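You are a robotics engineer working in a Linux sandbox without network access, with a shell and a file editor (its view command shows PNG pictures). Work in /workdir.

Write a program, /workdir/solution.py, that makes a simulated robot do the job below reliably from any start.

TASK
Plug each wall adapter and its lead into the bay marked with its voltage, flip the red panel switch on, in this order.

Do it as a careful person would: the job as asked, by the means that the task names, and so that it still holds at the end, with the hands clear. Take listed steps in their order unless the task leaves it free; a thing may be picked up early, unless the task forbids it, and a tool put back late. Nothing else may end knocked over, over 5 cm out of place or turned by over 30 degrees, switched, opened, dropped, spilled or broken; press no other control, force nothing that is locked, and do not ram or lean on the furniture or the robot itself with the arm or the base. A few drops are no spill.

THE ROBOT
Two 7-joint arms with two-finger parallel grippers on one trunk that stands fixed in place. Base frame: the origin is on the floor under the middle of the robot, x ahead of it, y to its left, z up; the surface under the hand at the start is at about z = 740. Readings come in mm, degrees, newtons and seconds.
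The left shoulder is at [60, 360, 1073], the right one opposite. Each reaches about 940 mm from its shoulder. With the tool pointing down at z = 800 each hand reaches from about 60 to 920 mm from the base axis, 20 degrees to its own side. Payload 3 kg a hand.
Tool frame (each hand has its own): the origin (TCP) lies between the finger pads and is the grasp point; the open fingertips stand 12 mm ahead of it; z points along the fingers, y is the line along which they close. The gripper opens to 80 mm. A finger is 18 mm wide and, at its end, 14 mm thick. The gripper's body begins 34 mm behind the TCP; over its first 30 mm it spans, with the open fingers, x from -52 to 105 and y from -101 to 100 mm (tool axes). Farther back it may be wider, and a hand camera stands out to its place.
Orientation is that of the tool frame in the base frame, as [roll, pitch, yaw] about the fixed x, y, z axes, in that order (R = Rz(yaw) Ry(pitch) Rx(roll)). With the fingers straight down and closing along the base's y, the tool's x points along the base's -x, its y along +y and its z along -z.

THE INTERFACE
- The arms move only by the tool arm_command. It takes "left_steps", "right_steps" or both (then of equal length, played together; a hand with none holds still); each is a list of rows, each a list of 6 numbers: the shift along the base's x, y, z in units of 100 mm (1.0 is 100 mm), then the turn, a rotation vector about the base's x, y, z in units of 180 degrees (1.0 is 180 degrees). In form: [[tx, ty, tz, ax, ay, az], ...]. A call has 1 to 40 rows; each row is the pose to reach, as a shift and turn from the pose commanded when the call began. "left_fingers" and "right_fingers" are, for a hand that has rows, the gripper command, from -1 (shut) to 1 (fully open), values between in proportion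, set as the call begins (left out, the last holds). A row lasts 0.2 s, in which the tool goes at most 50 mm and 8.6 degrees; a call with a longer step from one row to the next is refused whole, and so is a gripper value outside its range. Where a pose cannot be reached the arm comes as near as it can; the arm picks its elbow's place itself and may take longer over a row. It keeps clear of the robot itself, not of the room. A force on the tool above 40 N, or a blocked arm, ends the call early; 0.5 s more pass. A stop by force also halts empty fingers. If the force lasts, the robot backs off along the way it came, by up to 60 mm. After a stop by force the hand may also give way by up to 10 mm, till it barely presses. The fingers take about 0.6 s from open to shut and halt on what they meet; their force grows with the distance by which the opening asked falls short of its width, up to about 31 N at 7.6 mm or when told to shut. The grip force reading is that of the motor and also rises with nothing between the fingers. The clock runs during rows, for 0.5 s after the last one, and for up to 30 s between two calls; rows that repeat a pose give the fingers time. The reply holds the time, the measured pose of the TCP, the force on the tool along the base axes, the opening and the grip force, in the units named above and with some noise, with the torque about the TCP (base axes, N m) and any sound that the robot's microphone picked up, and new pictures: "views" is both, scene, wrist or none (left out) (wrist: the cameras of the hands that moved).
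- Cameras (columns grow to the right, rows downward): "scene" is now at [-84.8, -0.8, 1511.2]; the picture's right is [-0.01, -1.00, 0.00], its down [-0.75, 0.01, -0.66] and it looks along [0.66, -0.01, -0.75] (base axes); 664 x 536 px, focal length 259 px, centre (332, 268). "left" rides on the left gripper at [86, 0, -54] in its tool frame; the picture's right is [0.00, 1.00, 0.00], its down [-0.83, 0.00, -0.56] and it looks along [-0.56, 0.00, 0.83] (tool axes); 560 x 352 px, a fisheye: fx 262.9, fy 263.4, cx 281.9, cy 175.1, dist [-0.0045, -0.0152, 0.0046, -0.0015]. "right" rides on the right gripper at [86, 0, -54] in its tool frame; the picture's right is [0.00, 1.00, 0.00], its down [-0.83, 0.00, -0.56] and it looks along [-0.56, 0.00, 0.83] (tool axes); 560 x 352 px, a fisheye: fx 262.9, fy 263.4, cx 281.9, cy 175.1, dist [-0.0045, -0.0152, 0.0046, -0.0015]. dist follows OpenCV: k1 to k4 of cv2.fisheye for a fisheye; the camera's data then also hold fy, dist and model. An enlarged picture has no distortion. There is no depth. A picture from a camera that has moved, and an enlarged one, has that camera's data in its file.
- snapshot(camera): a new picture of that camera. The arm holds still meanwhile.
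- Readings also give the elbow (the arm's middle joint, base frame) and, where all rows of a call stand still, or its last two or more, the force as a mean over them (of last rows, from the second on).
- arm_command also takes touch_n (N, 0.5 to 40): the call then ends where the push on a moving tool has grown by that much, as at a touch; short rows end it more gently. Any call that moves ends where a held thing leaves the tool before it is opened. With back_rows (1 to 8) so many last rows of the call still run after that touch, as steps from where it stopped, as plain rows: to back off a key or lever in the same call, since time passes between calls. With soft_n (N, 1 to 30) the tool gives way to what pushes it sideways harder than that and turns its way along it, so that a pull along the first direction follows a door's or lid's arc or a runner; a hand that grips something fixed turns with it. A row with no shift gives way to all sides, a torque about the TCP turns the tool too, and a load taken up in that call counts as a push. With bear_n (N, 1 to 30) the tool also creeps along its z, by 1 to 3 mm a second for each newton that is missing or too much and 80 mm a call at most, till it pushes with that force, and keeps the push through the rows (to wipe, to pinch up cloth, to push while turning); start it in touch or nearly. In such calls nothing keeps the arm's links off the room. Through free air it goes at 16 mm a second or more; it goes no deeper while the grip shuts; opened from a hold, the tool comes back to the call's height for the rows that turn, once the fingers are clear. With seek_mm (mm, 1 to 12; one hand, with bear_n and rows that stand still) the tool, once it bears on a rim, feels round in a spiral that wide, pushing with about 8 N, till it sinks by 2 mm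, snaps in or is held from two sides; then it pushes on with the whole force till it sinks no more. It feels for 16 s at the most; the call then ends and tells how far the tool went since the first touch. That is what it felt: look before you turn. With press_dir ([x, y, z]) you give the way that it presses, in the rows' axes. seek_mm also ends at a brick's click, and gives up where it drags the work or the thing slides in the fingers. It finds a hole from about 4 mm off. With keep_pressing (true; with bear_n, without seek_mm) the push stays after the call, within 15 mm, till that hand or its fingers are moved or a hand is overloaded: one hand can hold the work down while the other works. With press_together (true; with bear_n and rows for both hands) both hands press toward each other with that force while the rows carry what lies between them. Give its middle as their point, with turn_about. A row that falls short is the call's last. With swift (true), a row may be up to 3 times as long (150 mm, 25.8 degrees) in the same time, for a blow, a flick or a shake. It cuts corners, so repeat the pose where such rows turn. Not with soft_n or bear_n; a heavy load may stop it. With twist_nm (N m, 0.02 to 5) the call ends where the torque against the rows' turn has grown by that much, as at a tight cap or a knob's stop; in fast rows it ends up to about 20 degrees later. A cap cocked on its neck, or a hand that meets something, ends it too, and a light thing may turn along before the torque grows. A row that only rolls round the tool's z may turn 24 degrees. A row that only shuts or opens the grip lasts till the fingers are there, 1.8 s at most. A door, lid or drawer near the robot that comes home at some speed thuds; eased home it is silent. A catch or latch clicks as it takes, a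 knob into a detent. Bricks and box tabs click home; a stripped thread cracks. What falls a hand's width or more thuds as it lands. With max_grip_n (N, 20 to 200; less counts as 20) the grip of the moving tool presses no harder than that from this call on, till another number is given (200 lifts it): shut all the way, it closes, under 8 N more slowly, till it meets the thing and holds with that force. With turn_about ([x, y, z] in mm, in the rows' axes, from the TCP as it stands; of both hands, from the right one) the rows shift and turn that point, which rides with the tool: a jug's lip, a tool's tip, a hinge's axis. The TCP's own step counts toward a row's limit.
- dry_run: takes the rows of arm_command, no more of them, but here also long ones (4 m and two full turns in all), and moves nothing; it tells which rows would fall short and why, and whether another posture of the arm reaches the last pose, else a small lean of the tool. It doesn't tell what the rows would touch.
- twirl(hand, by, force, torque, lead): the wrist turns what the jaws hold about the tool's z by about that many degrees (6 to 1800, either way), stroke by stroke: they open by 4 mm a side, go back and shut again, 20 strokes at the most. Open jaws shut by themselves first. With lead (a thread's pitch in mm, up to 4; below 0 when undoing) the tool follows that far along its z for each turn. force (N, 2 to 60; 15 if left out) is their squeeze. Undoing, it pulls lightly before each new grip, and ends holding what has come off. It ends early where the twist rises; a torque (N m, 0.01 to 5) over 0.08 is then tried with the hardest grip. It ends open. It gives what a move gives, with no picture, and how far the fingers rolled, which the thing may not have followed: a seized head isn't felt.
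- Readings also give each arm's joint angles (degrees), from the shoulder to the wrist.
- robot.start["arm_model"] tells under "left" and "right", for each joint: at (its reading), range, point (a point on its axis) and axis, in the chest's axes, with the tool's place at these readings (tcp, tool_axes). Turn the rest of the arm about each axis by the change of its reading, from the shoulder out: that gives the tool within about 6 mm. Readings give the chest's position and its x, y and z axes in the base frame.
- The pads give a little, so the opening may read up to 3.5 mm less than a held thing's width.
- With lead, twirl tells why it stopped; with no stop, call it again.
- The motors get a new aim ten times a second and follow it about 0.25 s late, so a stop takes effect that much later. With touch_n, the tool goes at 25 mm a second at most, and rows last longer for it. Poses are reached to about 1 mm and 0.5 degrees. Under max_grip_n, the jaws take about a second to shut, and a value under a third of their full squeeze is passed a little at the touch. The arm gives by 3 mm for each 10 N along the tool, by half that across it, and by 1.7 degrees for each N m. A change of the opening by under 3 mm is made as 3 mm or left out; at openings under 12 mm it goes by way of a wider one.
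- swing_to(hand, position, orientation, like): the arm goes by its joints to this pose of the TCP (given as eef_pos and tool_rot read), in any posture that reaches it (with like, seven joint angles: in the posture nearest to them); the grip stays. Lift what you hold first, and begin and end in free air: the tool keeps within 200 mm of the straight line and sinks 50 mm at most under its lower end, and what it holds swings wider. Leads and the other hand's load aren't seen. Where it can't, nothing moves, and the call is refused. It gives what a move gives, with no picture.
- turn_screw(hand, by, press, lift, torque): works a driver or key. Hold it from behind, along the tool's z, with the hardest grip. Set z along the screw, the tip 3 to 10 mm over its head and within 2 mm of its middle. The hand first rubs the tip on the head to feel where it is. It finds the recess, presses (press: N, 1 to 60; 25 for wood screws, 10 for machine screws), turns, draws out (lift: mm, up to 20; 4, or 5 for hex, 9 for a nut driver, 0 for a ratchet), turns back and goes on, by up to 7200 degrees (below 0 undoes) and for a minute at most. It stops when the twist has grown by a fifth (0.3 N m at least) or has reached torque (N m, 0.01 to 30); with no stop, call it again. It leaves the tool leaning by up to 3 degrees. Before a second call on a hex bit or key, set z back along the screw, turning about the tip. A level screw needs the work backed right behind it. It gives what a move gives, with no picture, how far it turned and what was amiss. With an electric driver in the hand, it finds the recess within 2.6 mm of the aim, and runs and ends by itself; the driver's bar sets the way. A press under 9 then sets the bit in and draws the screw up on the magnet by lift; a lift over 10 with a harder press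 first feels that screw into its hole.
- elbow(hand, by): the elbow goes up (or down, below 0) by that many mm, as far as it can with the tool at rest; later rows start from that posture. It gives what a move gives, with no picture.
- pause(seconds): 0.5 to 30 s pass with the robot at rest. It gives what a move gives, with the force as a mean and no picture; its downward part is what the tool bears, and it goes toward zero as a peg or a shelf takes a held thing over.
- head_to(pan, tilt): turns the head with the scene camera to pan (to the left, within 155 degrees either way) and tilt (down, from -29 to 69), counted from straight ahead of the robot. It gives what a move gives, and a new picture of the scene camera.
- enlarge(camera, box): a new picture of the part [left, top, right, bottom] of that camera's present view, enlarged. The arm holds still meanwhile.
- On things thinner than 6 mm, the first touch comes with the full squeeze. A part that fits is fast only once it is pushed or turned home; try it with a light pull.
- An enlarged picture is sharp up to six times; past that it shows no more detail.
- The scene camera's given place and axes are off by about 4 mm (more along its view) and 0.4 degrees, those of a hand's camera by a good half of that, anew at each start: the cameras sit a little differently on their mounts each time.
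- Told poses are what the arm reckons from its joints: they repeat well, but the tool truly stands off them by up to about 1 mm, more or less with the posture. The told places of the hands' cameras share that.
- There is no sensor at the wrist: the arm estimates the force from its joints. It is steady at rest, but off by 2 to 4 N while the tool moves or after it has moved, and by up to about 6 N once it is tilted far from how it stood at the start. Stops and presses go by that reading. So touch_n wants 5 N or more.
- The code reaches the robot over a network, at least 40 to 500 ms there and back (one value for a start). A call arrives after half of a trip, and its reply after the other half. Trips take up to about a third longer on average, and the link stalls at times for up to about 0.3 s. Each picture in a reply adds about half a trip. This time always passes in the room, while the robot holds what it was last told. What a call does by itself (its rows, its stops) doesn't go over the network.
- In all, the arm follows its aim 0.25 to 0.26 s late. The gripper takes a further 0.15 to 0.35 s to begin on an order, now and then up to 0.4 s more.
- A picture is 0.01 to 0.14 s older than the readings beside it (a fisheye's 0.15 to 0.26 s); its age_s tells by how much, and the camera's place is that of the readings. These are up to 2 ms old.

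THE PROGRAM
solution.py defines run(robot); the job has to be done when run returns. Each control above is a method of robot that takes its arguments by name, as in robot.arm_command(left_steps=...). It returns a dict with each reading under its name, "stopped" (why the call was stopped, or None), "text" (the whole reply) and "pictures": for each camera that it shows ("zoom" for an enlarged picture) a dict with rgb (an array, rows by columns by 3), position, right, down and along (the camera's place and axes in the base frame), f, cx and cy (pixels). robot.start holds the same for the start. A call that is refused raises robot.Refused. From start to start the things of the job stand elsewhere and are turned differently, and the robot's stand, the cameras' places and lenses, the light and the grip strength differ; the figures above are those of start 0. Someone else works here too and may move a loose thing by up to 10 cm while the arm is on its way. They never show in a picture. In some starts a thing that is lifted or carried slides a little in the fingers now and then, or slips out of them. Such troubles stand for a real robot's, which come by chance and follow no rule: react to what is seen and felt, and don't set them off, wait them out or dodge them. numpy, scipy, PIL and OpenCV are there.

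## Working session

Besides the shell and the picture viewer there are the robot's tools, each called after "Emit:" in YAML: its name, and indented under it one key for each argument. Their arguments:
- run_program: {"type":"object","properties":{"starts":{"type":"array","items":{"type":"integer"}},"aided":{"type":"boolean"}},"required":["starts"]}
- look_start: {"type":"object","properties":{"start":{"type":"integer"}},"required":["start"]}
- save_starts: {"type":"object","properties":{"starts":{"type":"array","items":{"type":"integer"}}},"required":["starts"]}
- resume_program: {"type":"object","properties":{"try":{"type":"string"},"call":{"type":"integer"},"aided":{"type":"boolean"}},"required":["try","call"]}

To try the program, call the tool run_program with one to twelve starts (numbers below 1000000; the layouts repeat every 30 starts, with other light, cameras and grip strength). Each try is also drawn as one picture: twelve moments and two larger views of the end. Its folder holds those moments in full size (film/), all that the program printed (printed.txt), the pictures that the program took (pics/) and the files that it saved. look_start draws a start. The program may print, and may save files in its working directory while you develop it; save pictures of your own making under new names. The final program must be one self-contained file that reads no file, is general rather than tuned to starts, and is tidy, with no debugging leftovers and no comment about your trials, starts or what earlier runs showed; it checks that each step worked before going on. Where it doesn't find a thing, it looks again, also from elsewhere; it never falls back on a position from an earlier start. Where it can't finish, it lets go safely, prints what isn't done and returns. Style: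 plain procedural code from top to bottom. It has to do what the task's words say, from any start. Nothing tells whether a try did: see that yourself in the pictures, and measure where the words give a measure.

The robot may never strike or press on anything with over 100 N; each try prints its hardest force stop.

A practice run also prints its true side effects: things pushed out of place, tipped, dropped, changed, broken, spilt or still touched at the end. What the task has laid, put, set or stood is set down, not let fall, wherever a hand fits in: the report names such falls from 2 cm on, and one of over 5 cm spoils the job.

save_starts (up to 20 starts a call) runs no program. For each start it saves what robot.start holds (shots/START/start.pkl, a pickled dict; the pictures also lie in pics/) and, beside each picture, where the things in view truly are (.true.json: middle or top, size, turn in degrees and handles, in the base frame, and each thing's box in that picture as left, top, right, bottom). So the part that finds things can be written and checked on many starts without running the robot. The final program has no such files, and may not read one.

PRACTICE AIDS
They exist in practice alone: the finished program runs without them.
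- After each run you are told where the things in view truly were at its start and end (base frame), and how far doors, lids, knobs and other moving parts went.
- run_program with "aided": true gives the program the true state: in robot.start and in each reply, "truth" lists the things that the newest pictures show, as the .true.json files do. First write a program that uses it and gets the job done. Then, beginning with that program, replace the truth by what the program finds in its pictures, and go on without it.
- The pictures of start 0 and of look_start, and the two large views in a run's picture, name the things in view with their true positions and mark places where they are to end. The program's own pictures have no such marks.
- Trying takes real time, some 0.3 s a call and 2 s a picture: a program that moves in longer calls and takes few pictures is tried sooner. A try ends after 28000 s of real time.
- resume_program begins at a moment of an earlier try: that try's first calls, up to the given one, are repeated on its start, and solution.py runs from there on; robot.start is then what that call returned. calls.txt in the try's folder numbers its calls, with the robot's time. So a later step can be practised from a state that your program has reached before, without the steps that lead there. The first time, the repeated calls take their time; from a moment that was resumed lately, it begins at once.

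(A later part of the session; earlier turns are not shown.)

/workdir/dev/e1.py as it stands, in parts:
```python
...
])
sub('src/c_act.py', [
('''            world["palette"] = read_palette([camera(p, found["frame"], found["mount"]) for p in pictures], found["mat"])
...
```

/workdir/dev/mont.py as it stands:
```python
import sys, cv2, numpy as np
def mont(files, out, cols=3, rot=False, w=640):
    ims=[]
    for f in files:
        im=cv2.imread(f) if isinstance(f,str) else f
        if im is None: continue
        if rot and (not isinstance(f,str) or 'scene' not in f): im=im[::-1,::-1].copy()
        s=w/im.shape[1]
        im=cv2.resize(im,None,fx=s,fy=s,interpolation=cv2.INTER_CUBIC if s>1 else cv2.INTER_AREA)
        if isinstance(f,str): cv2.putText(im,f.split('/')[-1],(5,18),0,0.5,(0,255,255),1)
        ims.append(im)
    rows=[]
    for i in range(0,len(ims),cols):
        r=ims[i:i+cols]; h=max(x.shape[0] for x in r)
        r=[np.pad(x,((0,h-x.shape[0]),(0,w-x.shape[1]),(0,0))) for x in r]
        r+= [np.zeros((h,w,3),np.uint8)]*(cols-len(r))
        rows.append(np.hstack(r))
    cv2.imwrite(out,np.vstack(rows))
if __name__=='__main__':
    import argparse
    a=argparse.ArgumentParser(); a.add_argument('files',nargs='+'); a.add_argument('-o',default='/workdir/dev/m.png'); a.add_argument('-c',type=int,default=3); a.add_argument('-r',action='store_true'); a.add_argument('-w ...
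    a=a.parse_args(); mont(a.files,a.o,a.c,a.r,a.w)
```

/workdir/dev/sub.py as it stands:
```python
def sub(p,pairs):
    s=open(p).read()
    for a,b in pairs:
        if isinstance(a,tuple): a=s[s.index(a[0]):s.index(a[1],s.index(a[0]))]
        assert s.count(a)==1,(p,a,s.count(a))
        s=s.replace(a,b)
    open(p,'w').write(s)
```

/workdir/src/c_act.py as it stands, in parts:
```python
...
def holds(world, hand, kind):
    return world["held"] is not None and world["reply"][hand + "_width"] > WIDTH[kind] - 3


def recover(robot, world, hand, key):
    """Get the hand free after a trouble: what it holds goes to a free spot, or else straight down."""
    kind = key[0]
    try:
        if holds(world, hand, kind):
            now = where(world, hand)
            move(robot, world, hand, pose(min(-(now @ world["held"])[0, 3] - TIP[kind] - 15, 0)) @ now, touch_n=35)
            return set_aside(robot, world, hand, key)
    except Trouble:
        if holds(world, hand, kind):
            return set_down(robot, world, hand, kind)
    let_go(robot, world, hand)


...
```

View /workdir/runs/019_start77/film.png

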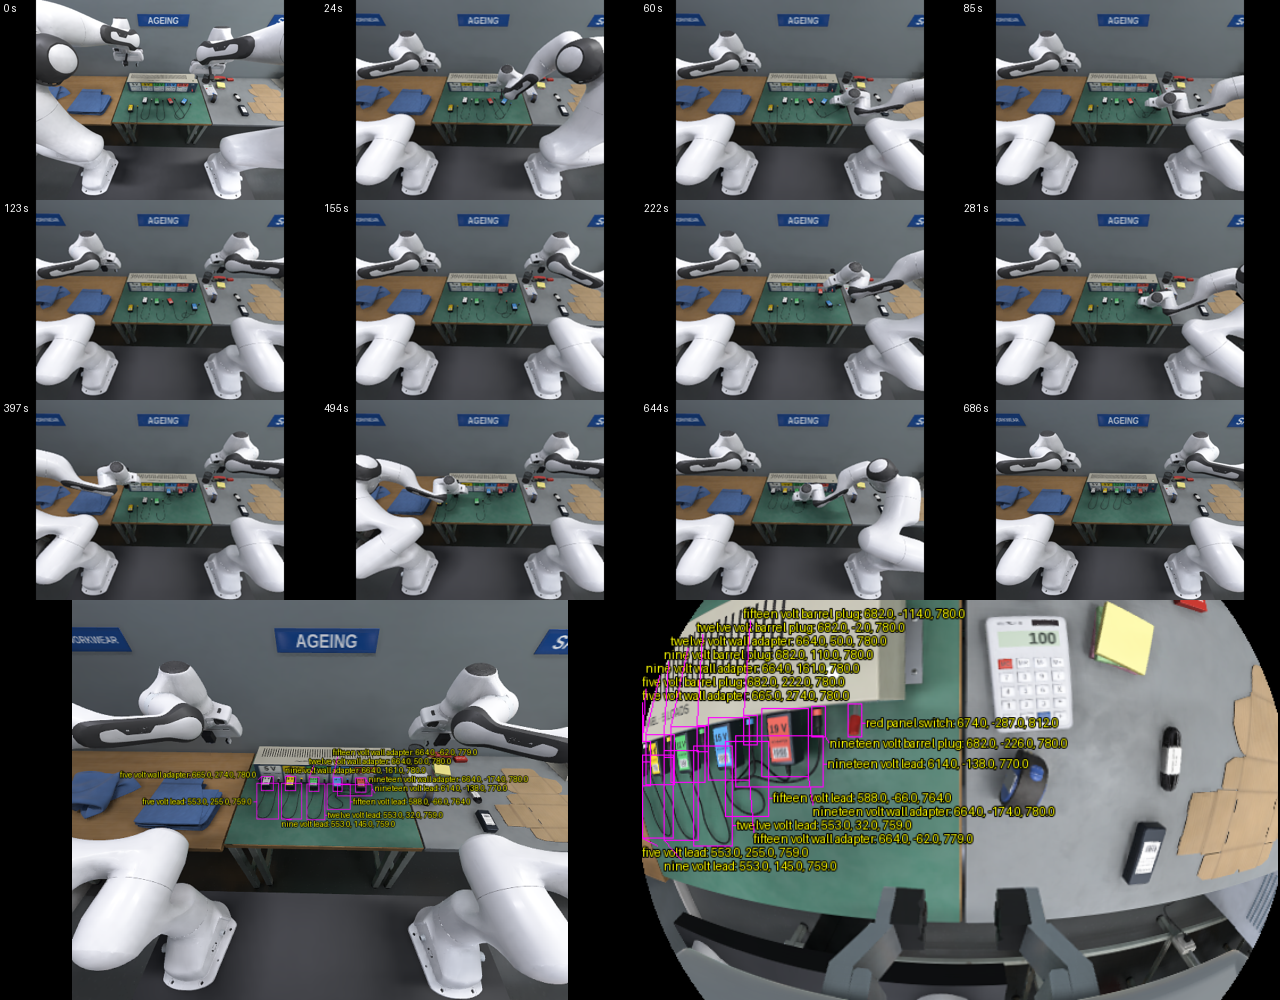

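```bash
cd /workdir && sed -n 171,277p runs/019_start77/log.txt | grep -v "^      off" | sed -e 's/q \[[^]]*\]//' | cut -c1-230
```

```text
JOB ('A15', ('take', True)) for 15
  102 t191 swi r (-110.4 3.4 934.4 y0.3 l30.0 r-0.3) F [2.0, -0.3, -0.7] w 17.8  {'position': [584.3717360871849, -283.6520615800589, 934.9999999999999], 'orientation': [180.0, -30.000000000000004, 0.222397952997931], 'like': [-68
  103 t193 arm r (-198.4 2.8 821.3 y-0.1 l30.0 r0.3) F [1.6, -1.1, -0.2] w 52.8  {'right_fingers': 0.32499999999999996} 
  104 enlarge {'camera': 'right', 'box': [188, 109, 375, 323]} 
  105 t195 arm r (-201.0 4.0 793.5 y-0.6 l30.0 r0.3) F [1.5, -0.5, -0.7] w 52.8   
  106 t198 arm r (-200.6 4.4 759.0 y-0.6 l29.9 r0.3) F [0.7, -1.3, -1.1] w 52.8  {'touch_n': 9} 
  107 t200 arm r (-200.6 4.3 758.9 y-0.6 l29.9 r0.3) F [0.7, -1.3, -1.1] w 42.2  {'right_fingers': -1.0} 
  108 enlarge {'camera': 'right', 'box': [183, 138, 380, 352]} 
TAKEN A15 (-194.1 4.8 754.0 y-1.8 l-0.0 r0.0) grip (-6.8 -0.8 4.7 y1.2 l29.9 r0.3) was (-191.2 4.5 754.0 y-0.5 l-0.0 r0.0) 
  109 t205 arm r (-81.2 223.7 796.3 y0.8 l29.7 r0.5) F [-0.9, -2.9, -0.7] w 43.0   
  110 enlarge {'camera': 'right', 'box': [184, 144, 382, 352]} 
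!! Trouble with the adapter for bay 2 from the switch: it doesn't show between the fingers
  111 t207 arm r (-81.3 223.5 797.0 y0.9 l29.8 r0.6) F [0.1, -2.8, -1.2] w 43.0  {'touch_n': 35} 
SPOT (-150.0 10.0 754.0 y0.0 l-0.0 r0.0)
  112 t211 arm r (-156.8 8.4 797.5 y1.3 l29.9 r0.4) F [1.8, -1.2, -0.6] w 26.9   ['stopped in row 15 (right hand): the held thing left the tool; the commanded pose is now the measured one']
  113 t212 arm r (-156.8 8.4 797.4 y1.3 l29.9 r0.3) F [1.7, -1.1, -0.5] w 53.3  {'right_fingers': 0.32499999999999996} 
  114 t214 arm r (-110.0 8.9 935.4 y1.4 l29.7 r0.3) F [2.2, -0.9, -0.9] w 53.3   
  115 t217 swi r (-74.5 -113.2 1039.4 y-0.1 l15.2 r-0.1) F [0.5, -0.3, -1.1] w 53.3  {'position': [620.0, -400.0, 1040.0], 'orientation': [180.0, -14.999999999999996, 0.0], 'like': [-88.0, 58.0, 58.0, 135.0, -125.0, 32.0, -104.0]}
  116 enlarge {'camera': 'scene', 'box': [205, 220, 350, 331]} 
  117 enlarge {'camera': 'scene', 'box': [320, 221, 468, 333]} 
SURVEY A19*(-30.5 0.0 -0) A15(-151.8 46.7 22) A12(-134.7 333.5 4) A9(-216.3 555.4 5) A5(-125.0 441.0 -5) P19*(-11.0 0.0 -0) P15(-160.9 -45.2 -78) P12(-112.9 278.9 4) P9(-192.6 501.7 4) P5(-112.4 383.6 -5) 
JOB ('A15', ('take', True)) for 15
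  118 t222 swi r (-110.1 43.1 935.2 y21.4 l29.7 r-0.1) F [2.2, -0.3, -1.6] w 53.3  {'position': [584.3115425718964, -243.81543206635138, 934.9999999999999], 'orientation': [180.0, -29.999999999999993, 21.654881509585024], 'like': 
  119 t224 arm r (-161.4 43.2 820.2 y21.8 l30.4 r0.1) F [0.2, -1.0, 0.3] w 53.3  {'right_fingers': 0.32499999999999996} 
  120 enlarge {'camera': 'right', 'box': [189, 108, 377, 324]} 
  121 t226 arm r (-173.1 43.1 820.1 y16.7 l30.4 r0.2) F [2.9, -0.8, -2.0] w 53.3  {'right_fingers': 0.32499999999999996} 
  122 enlarge {'camera': 'right', 'box': [188, 108, 377, 325]} 
  123 t228 arm r (-172.6 43.6 792.4 y16.7 l30.5 r0.2) F [0.9, -0.5, -1.0] w 53.3   
  124 t231 arm r (-172.6 43.2 758.7 y16.7 l30.4 r0.2) F [2.1, -0.4, 1.0] w 53.3  {'touch_n': 9} 
  125 t233 arm r (-172.5 43.4 758.7 y16.8 l30.4 r-0.0) F [1.3, -2.0, -0.6] w 42.2  {'right_fingers': -1.0} 
  126 enlarge {'camera': 'right', 'box': [184, 136, 380, 352]} 
TAKEN A15 (-158.8 47.5 754.0 y18.5 l-0.0 r0.0) grip (-14.7 0.2 4.6 y-1.8 l30.3 r0.1) was (-162.9 46.4 754.0 y16.6 l-0.0 r0.0) 
  127 t238 arm r (-89.7 225.0 795.1 y-1.5 l30.7 r0.0) F [1.9, -0.6, -1.0] w 42.1   
  128 enlarge {'camera': 'right', 'box': [179, 120, 375, 352]} 
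HOLD A15 (-75.4 224.7 790.8 y0.2 l0.4 r-0.1) grip (-14.8 0.2 4.5 y-1.8 l30.2 r0.1) 
  129 t241 arm r (-69.4 225.1 784.0 y-1.5 l30.7 r0.0) F [1.3, -0.7, -2.0] w 42.1   
  130 t244 arm r (-58.4 225.8 785.2 y-1.3 l30.8 r0.1) F [-0.5, 1.3, -0.5] w 41.9  {'touch_n': 11} 
  131 t246 arm r (-52.0 226.7 782.7 y-1.5 l30.7 r0.5) F [-4.4, -2.6, 0.3] w 41.8  {'touch_n': 38} ['stopped in row 7 (right hand): TOUCH']
  132 t248 arm r (-45.4 226.8 778.5 y-1.7 l34.8 r0.5) F [-18.8, -4.9, -7.5] w 41.8  {'touch_n': 38} 
  133 t250 arm r (-44.4 226.2 780.1 y-1.5 l26.3 r-0.0) F [-20.8, -4.9, -13.4] w 41.8  {'touch_n': 38} 
  134 t251 arm r (-44.4 226.1 779.7 y-1.4 l26.7 r-0.0) F [0.0, -1.2, -1.1] w 41.8  {'touch_n': 38} 
!! Trouble with the adapter for bay 2 from the switch: it didn't snap home
  135 t253 arm r (-78.0 225.8 779.7 y-1.5 l26.2 r-0.0) F [1.7, -1.7, -2.2] w 41.8  {'touch_n': 35} 
SPOT (-150.0 46.0 754.0 y0.0 l-0.0 r0.0)
  136 t257 arm r (-164.6 46.4 779.3 y-1.8 l30.1 r0.1) F [2.2, -0.3, -0.9] w 41.8   
  137 t259 arm r (-164.1 47.0 760.1 y-2.0 l29.7 r0.3) F [2.9, -1.8, 2.5] w 41.8  {'touch_n': 9} 
  138 t261 arm r (-163.6 46.9 759.4 y-2.1 l29.7 r0.4) F [3.4, -2.3, 1.3] w 52.6  {'right_fingers': 0.32499999999999996} 
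  139 t263 arm r (-109.9 47.2 935.6 y-2.0 l29.5 r0.3) F [1.3, -1.4, -1.6] w 52.6   
  140 t266 swi r (-74.4 -112.8 1039.9 y-0.1 l15.3 r-0.1) F [2.1, 0.4, -0.4] w 52.6  {'position': [620.0, -400.0, 1040.0], 'orientation': [180.0, -14.999999999999996, 0.0], 'like': [-88.0, 58.0, 58.0, 135.0, -125.0, 32.0, -104.0]} 
  141 enlarge {'camera': 'scene', 'box': [205, 220, 350, 331]} 
  142 enlarge {'camera': 'scene', 'box': [320, 221, 468, 333]} 
SURVEY A19*(-30.5 0.0 -0) A15(-148.9 46.5 -5) A12(-134.6 333.5 4) A9(-216.2 555.4 5) A5(-124.9 441.0 -5) P19*(-11.5 0.0 -0) P15(-153.0 -37.4 -86) P12(-112.0 278.9 5) P9(-192.5 501.6 5) P5(-112.3 383.6 -5) 
JOB ('A15', ('take', True)) for 15
  143 t271 swi r (-109.2 48.0 934.9 y-4.5 l30.1 r0.0) F [0.8, -1.2, -1.3] w 52.6  {'position': [584.3042595093908, -238.99543341078325, 934.9999999999999], 'orientation': [180.0, -30.000000000000004, -4.6543364469135655], 'like': 
  144 t273 arm r (-166.4 48.2 820.7 y-5.0 l30.1 r-0.0) F [1.8, -0.7, -0.7] w 52.6  {'right_fingers': 0.32499999999999996} 
  145 enlarge {'camera': 'right', 'box': [188, 96, 375, 314]} 
  146 t276 arm r (-167.9 49.1 793.0 y-6.4 l30.0 r-0.1) F [2.2, -0.4, 0.0] w 52.6   
  147 t279 arm r (-167.5 49.8 760.0 y-6.5 l30.0 r0.2) F [2.9, -0.3, 3.0] w 52.6  {'touch_n': 9} 
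  148 t281 arm r (-167.8 50.3 760.1 y-6.4 l30.0 r0.2) F [2.5, -0.5, 4.3] w 41.8  {'right_fingers': -1.0} 
  149 enlarge {'camera': 'right', 'box': [187, 114, 380, 351]} 
TAKEN A15 (-154.2 48.4 754.0 y-8.0 l-0.0 r0.0) grip (-14.3 -0.5 6.0 y1.5 l29.9 r0.2) was (-150.2 47.7 754.0 y-6.1 l-0.0 r0.0) 
  150 t285 arm r (-89.6 224.2 797.6 y1.1 l29.9 r0.4) F [2.7, -0.3, -1.7] w 41.8   
  151 enlarge {'camera': 'right', 'box': [188, 121, 382, 352]} 
HOLD A15 (-75.8 224.4 791.6 y-0.3 l-0.1 r0.2) grip (-14.3 -0.5 6.0 y1.5 l29.9 r0.2) 
  152 t288 arm r (-69.4 224.5 786.2 y1.1 l29.8 r0.4) F [1.7, -1.1, -1.3] w 41.8   
  153 t291 arm r (-60.0 224.6 787.1 y1.0 l30.1 r0.6) F [-5.5, -1.8, 2.5] w 41.8  {'touch_n': 11} 
  154 t304 arm r (-56.1 223.8 785.5 y1.4 l29.1 r0.2) F [0.7, 1.0, -2.2] w 41.8  {'bear_n': 13, 'seek_mm': 5, 'press_dir': [0.9999988584274928, 0.0015110075151420043, 0.0]} ['the right tool went since the first touch: [4.4, -0.8, -
  155 t307 arm r (-46.1 224.6 782.6 y0.9 l28.4 r0.1) F [-25.8, -5.9, -5.4] w 41.8  {'touch_n': 38} ['heard: snap']
  156 t308 arm r (-46.1 224.7 782.7 y0.8 l28.3 r0.0) F [-0.2, -0.6, -2.3] w 41.8  {'touch_n': 38} 
  157 t310 arm r (-46.0 224.7 782.8 y0.8 l28.3 r0.0) F [1.2, -0.2, -1.2] w 52.6  {'right_fingers': 0.32499999999999996} 
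  158 t311 arm r (-45.9 224.8 935.3 y0.9 l27.9 r0.1) F [1.5, -0.9, -1.3] w 52.6   
  159 t314 swi r (-74.9 -113.9 1039.9 y0.1 l14.9 r-0.0) F [1.8, 0.0, -0.5] w 52.6  {'position': [620.0, -400.0, 1040.0], 'orientation': [180.0, -14.999999999999996, 0.0], 'like': [-88.0, 58.0, 58.0, 135.0, -125.0, 32.0, -104.0]} 
  160 enlarge {'camera': 'scene', 'box': [205, 220, 350, 331]} 
  161 enlarge {'camera': 'scene', 'box': [320, 221, 468, 333]} 
SURVEY A19*(-30.5 0.0 -0) A15*(-30.5 0.0 -0) A12(-134.6 333.4 4) A9(-216.3 555.3 5) A5(-125.0 440.9 -5) P19*(-10.5 0.0 -0) P15(-138.4 -36.7 -85) P12(-111.3 279.0 5) P9(-192.6 501.6 4) P5(-112.4 383.5 -5) 
```

```bash
cd /workdir && cat dev/sv.py | head -40; cat dev/pk.py | head -30
```

```text
"""sv.py RUN call...: plan views (panel frame) of the surveys ending at these calls"""
import sys,pickle,json,cv2,numpy as np
sys.path.insert(0,'dev')
from pk import pics
from mont import mont
import prog as P
def load(f):
    j=json.load(open(f.replace('.png','.json'))); j['rgb']=cv2.imread(f)[...,::-1]; return j
def plan(run,call,ys=(-110,690),xs=(-370,30),s=1.0,z=750):
    st=pickle.load(open(f'runs/{run}/states.pkl','rb')); cal=st['cal']['scene']; p=pics(run)
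    out=0
    call=max(int(l.split()[0]) for l in open(f'runs/{run}/log.txt') if "enlarge {'camera': 'scene'" in l and int(l.split()[0])<=call)
    X,Y=np.meshgrid(np.arange(xs[1],xs[0],-1/s),np.arange(ys[1],ys[0],-1/s),indexing='ij')
    pts=np.stack([X,Y,0*X+z],-1)
    for c,m in ((call-1,Y>=290),(call,Y<290)):
        j=load(p[c]); cam=P.camera(j,cal['frame'],cal['mount'])
        out=out+P.sample(cam,cam['rgb'],pts)*m[...,None]
    im=np.clip(out,0,255).astype(np.uint8)[...,::-1].copy(); im=cv2.convertScaleAbs(im,alpha=1.25)
    cv2.putText(im,f'{run[4:]} @{call}',(5,im.shape[0]-6),0,0.5,(0,255,255),1)
    return im
if __name__=='__main__':
    ims=[];run=None;ys=(-110,690)
    for a in sys.argv[1:]:
        if a=='L':ys=(260,700)
        elif a=='R':ys=(-110,330)
        elif '_' in a: run=a
        else: ims.append(plan(run,int(a),ys))
    mont(ims,'dev/m.png',2 if ys[1]-ys[0]>500 else 4,w=ims[0].shape[1])
"""pk.py RUN call call ...: montage of the pictures taken at these calls"""
import sys,re,glob,subprocess,os
def pics(run):
    calls=[int(l.split()[0]) for l in open(f'runs/{run}/log.txt') if re.match(r'\s+\d+ enlarge',l)]
    files=sorted(glob.glob(f'runs/{run}/pics/*_zoom.png'),key=lambda f:int(os.path.basename(f).split('_')[0]))
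    return dict(zip(calls,files))
if __name__=='__main__':
    p=pics(sys.argv[1]); a=sys.argv[2:]
    opts=[x for i,x in enumerate(a) if x.startswith('-') or (i and a[i-1].startswith('-'))]
    cs=[x for i,x in enumerate(a) if not(x.startswith('-') or (i and a[i-1].startswith('-')))]
    subprocess.run(['python3','dev/mont.py',*[p[int(c)] for c in cs],*opts])
```

```bash
cd /workdir && python3 dev/pk.py 019_start77 108 110 126 128 -c 4 -w 320 && cp dev/m.png dev/m1.png && python3 dev/sv.py R 019_start77 2000 101 117 142 161 175 190 210 && cp dev/m.png dev/m2.png
```

```text
Traceback (most recent call last):
  File "/workdir/dev/sv.py", line 27, in <module>
    else: ims.append(plan(run,int(a),ys))
                     ~~~~^^^^^^^^^^^^^^^
  File "/workdir/dev/sv.py", line 16, in plan
    j=load(p[c]); cam=P.camera(j,cal['frame'],cal['mount'])
           ~^^^
KeyError: 360
```

```bash
cd /workdir && tail -5 runs/019_start77/log.txt | cut -c1-200; python3 dev/sv.py R 019_start77 30 101 117 142 161 180 200 350 && cp dev/m.png dev/m2.png
```

```text
      off [-1.   0.5 -0.1] 0.0 rest 0
  360 t685 swi r (-73.6 -112.7 1039.9 y-0.1 l15.0 r-0.1) F [1.6, -0.8, -0.6] w 25.8 q [-87, 63, 100, 124, -72, 72, -140] {'position': [620.0, -400.0, 1040.0], 'orientation': [180.0, -14.99999999999999
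  361 enlarge {'camera': 'scene', 'box': [376, 196, 466, 286]} 
SWITCH True
!! Done: all is plugged in and the switch is onTraceback (most recent call last):
  File "/workdir/dev/sv.py", line 27, in <module>
    else: ims.append(plan(run,int(a),ys))
                     ~~~~^^^^^^^^^^^^^^^
  File "/workdir/dev/sv.py", line 16, in plan
    j=load(p[c]); cam=P.camera(j,cal['frame'],cal['mount'])
           ~^^^
KeyError: 199
```

View /workdir/dev/m1.png

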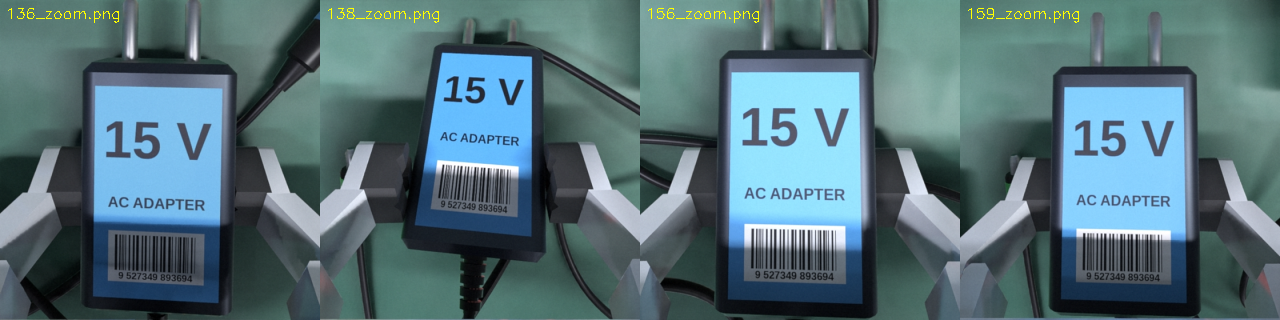

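View /workdir/dev/m2.png

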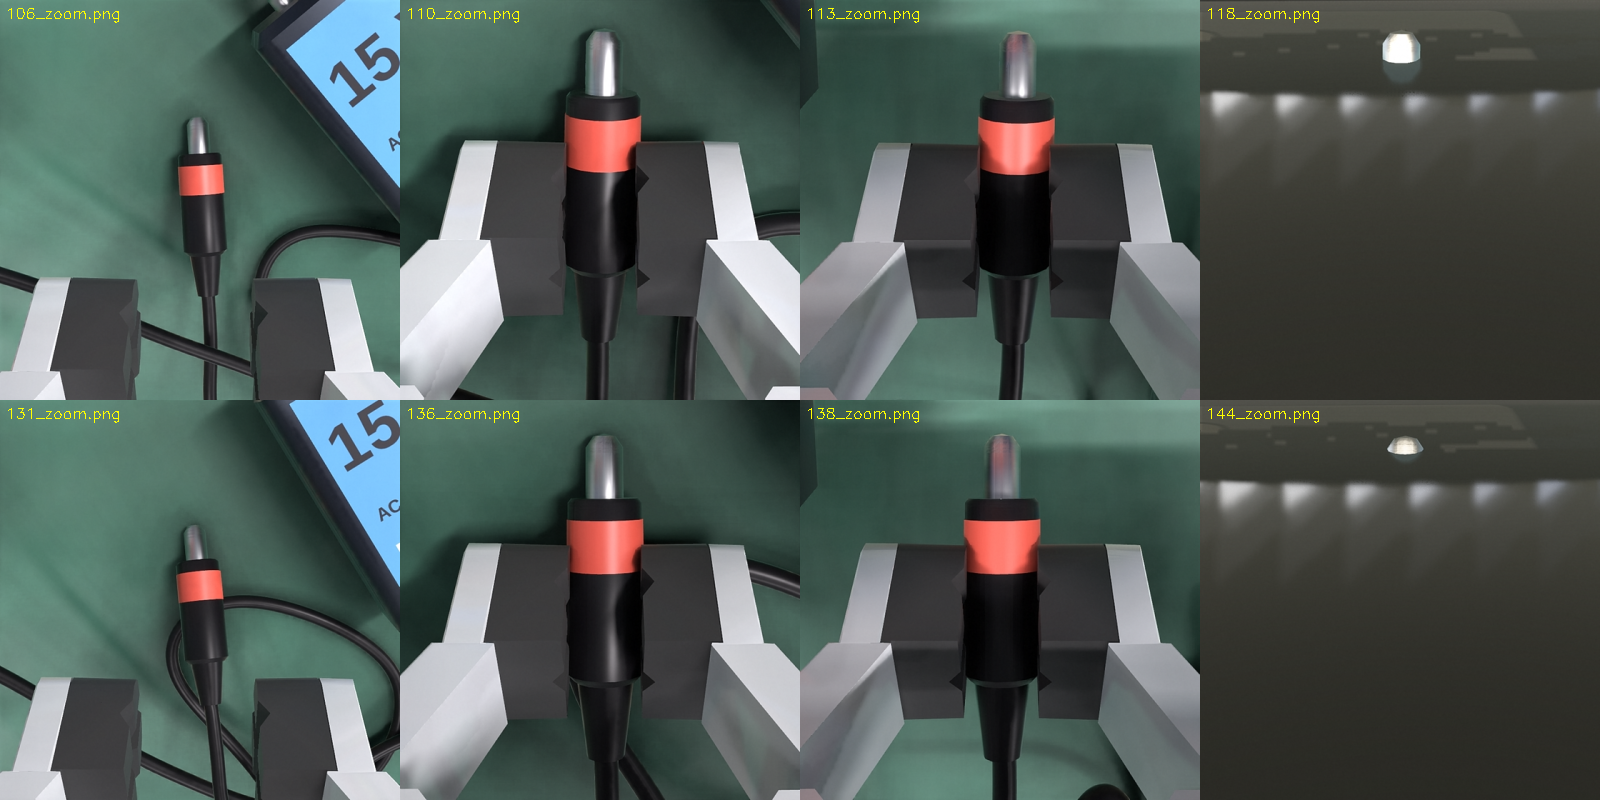

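```bash
cd /workdir && python3 - <<'EOF'
import sys; sys.path.insert(0,'dev')
from sub import sub
sub('src/c_act.py', [
('''    except Trouble:
        if holds(world, hand, kind):''','''    except (Trouble, robot.Refused):
        if holds(world, hand, kind):'''),
])
EOF
./mk.sh /dev/null && cp solution.py dev/final_a.py && wc solution.py && tail -30 solution.py
```

```text
 1190  7532 55737 solution.py
# ---------------------------------------------------------------- the job

def run(robot):
    world = {"reply": robot.start, "plugged": set(), "tries": collections.Counter(), "bay": None, "held": None}
    most, switched = 0, False
    try:
        find_panel(robot, world)
        for hand in HANDS:
            prepare_hand(robot, world, hand)
        survey(robot, world)
        for _ in range(60):
            job = next_job(world)
            if job is None:
                break
            do_job(robot, world, *job)
            survey(robot, world)
            world["tries"][job[:2]] += 1
            if len(world["plugged"]) > most:
                most = len(world["plugged"])
                world["tries"].clear()
        for end in (19, 22, 25):
            if len(world["plugged"]) == len(KEYS) and not switched:
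                flip_switch(robot, world, end)
                switched = switch_is_on(robot, world)
    except (Trouble, robot.Refused) as trouble:
        print("Stopped:", trouble)
    for key in KEYS:
        if key not in world["plugged"]:
            print(f"Not done: {name_of(key)} isn't plugged in")
    print("Done: all is plugged in and the switch is on" if switched else "Not done: the switch isn't on")
```

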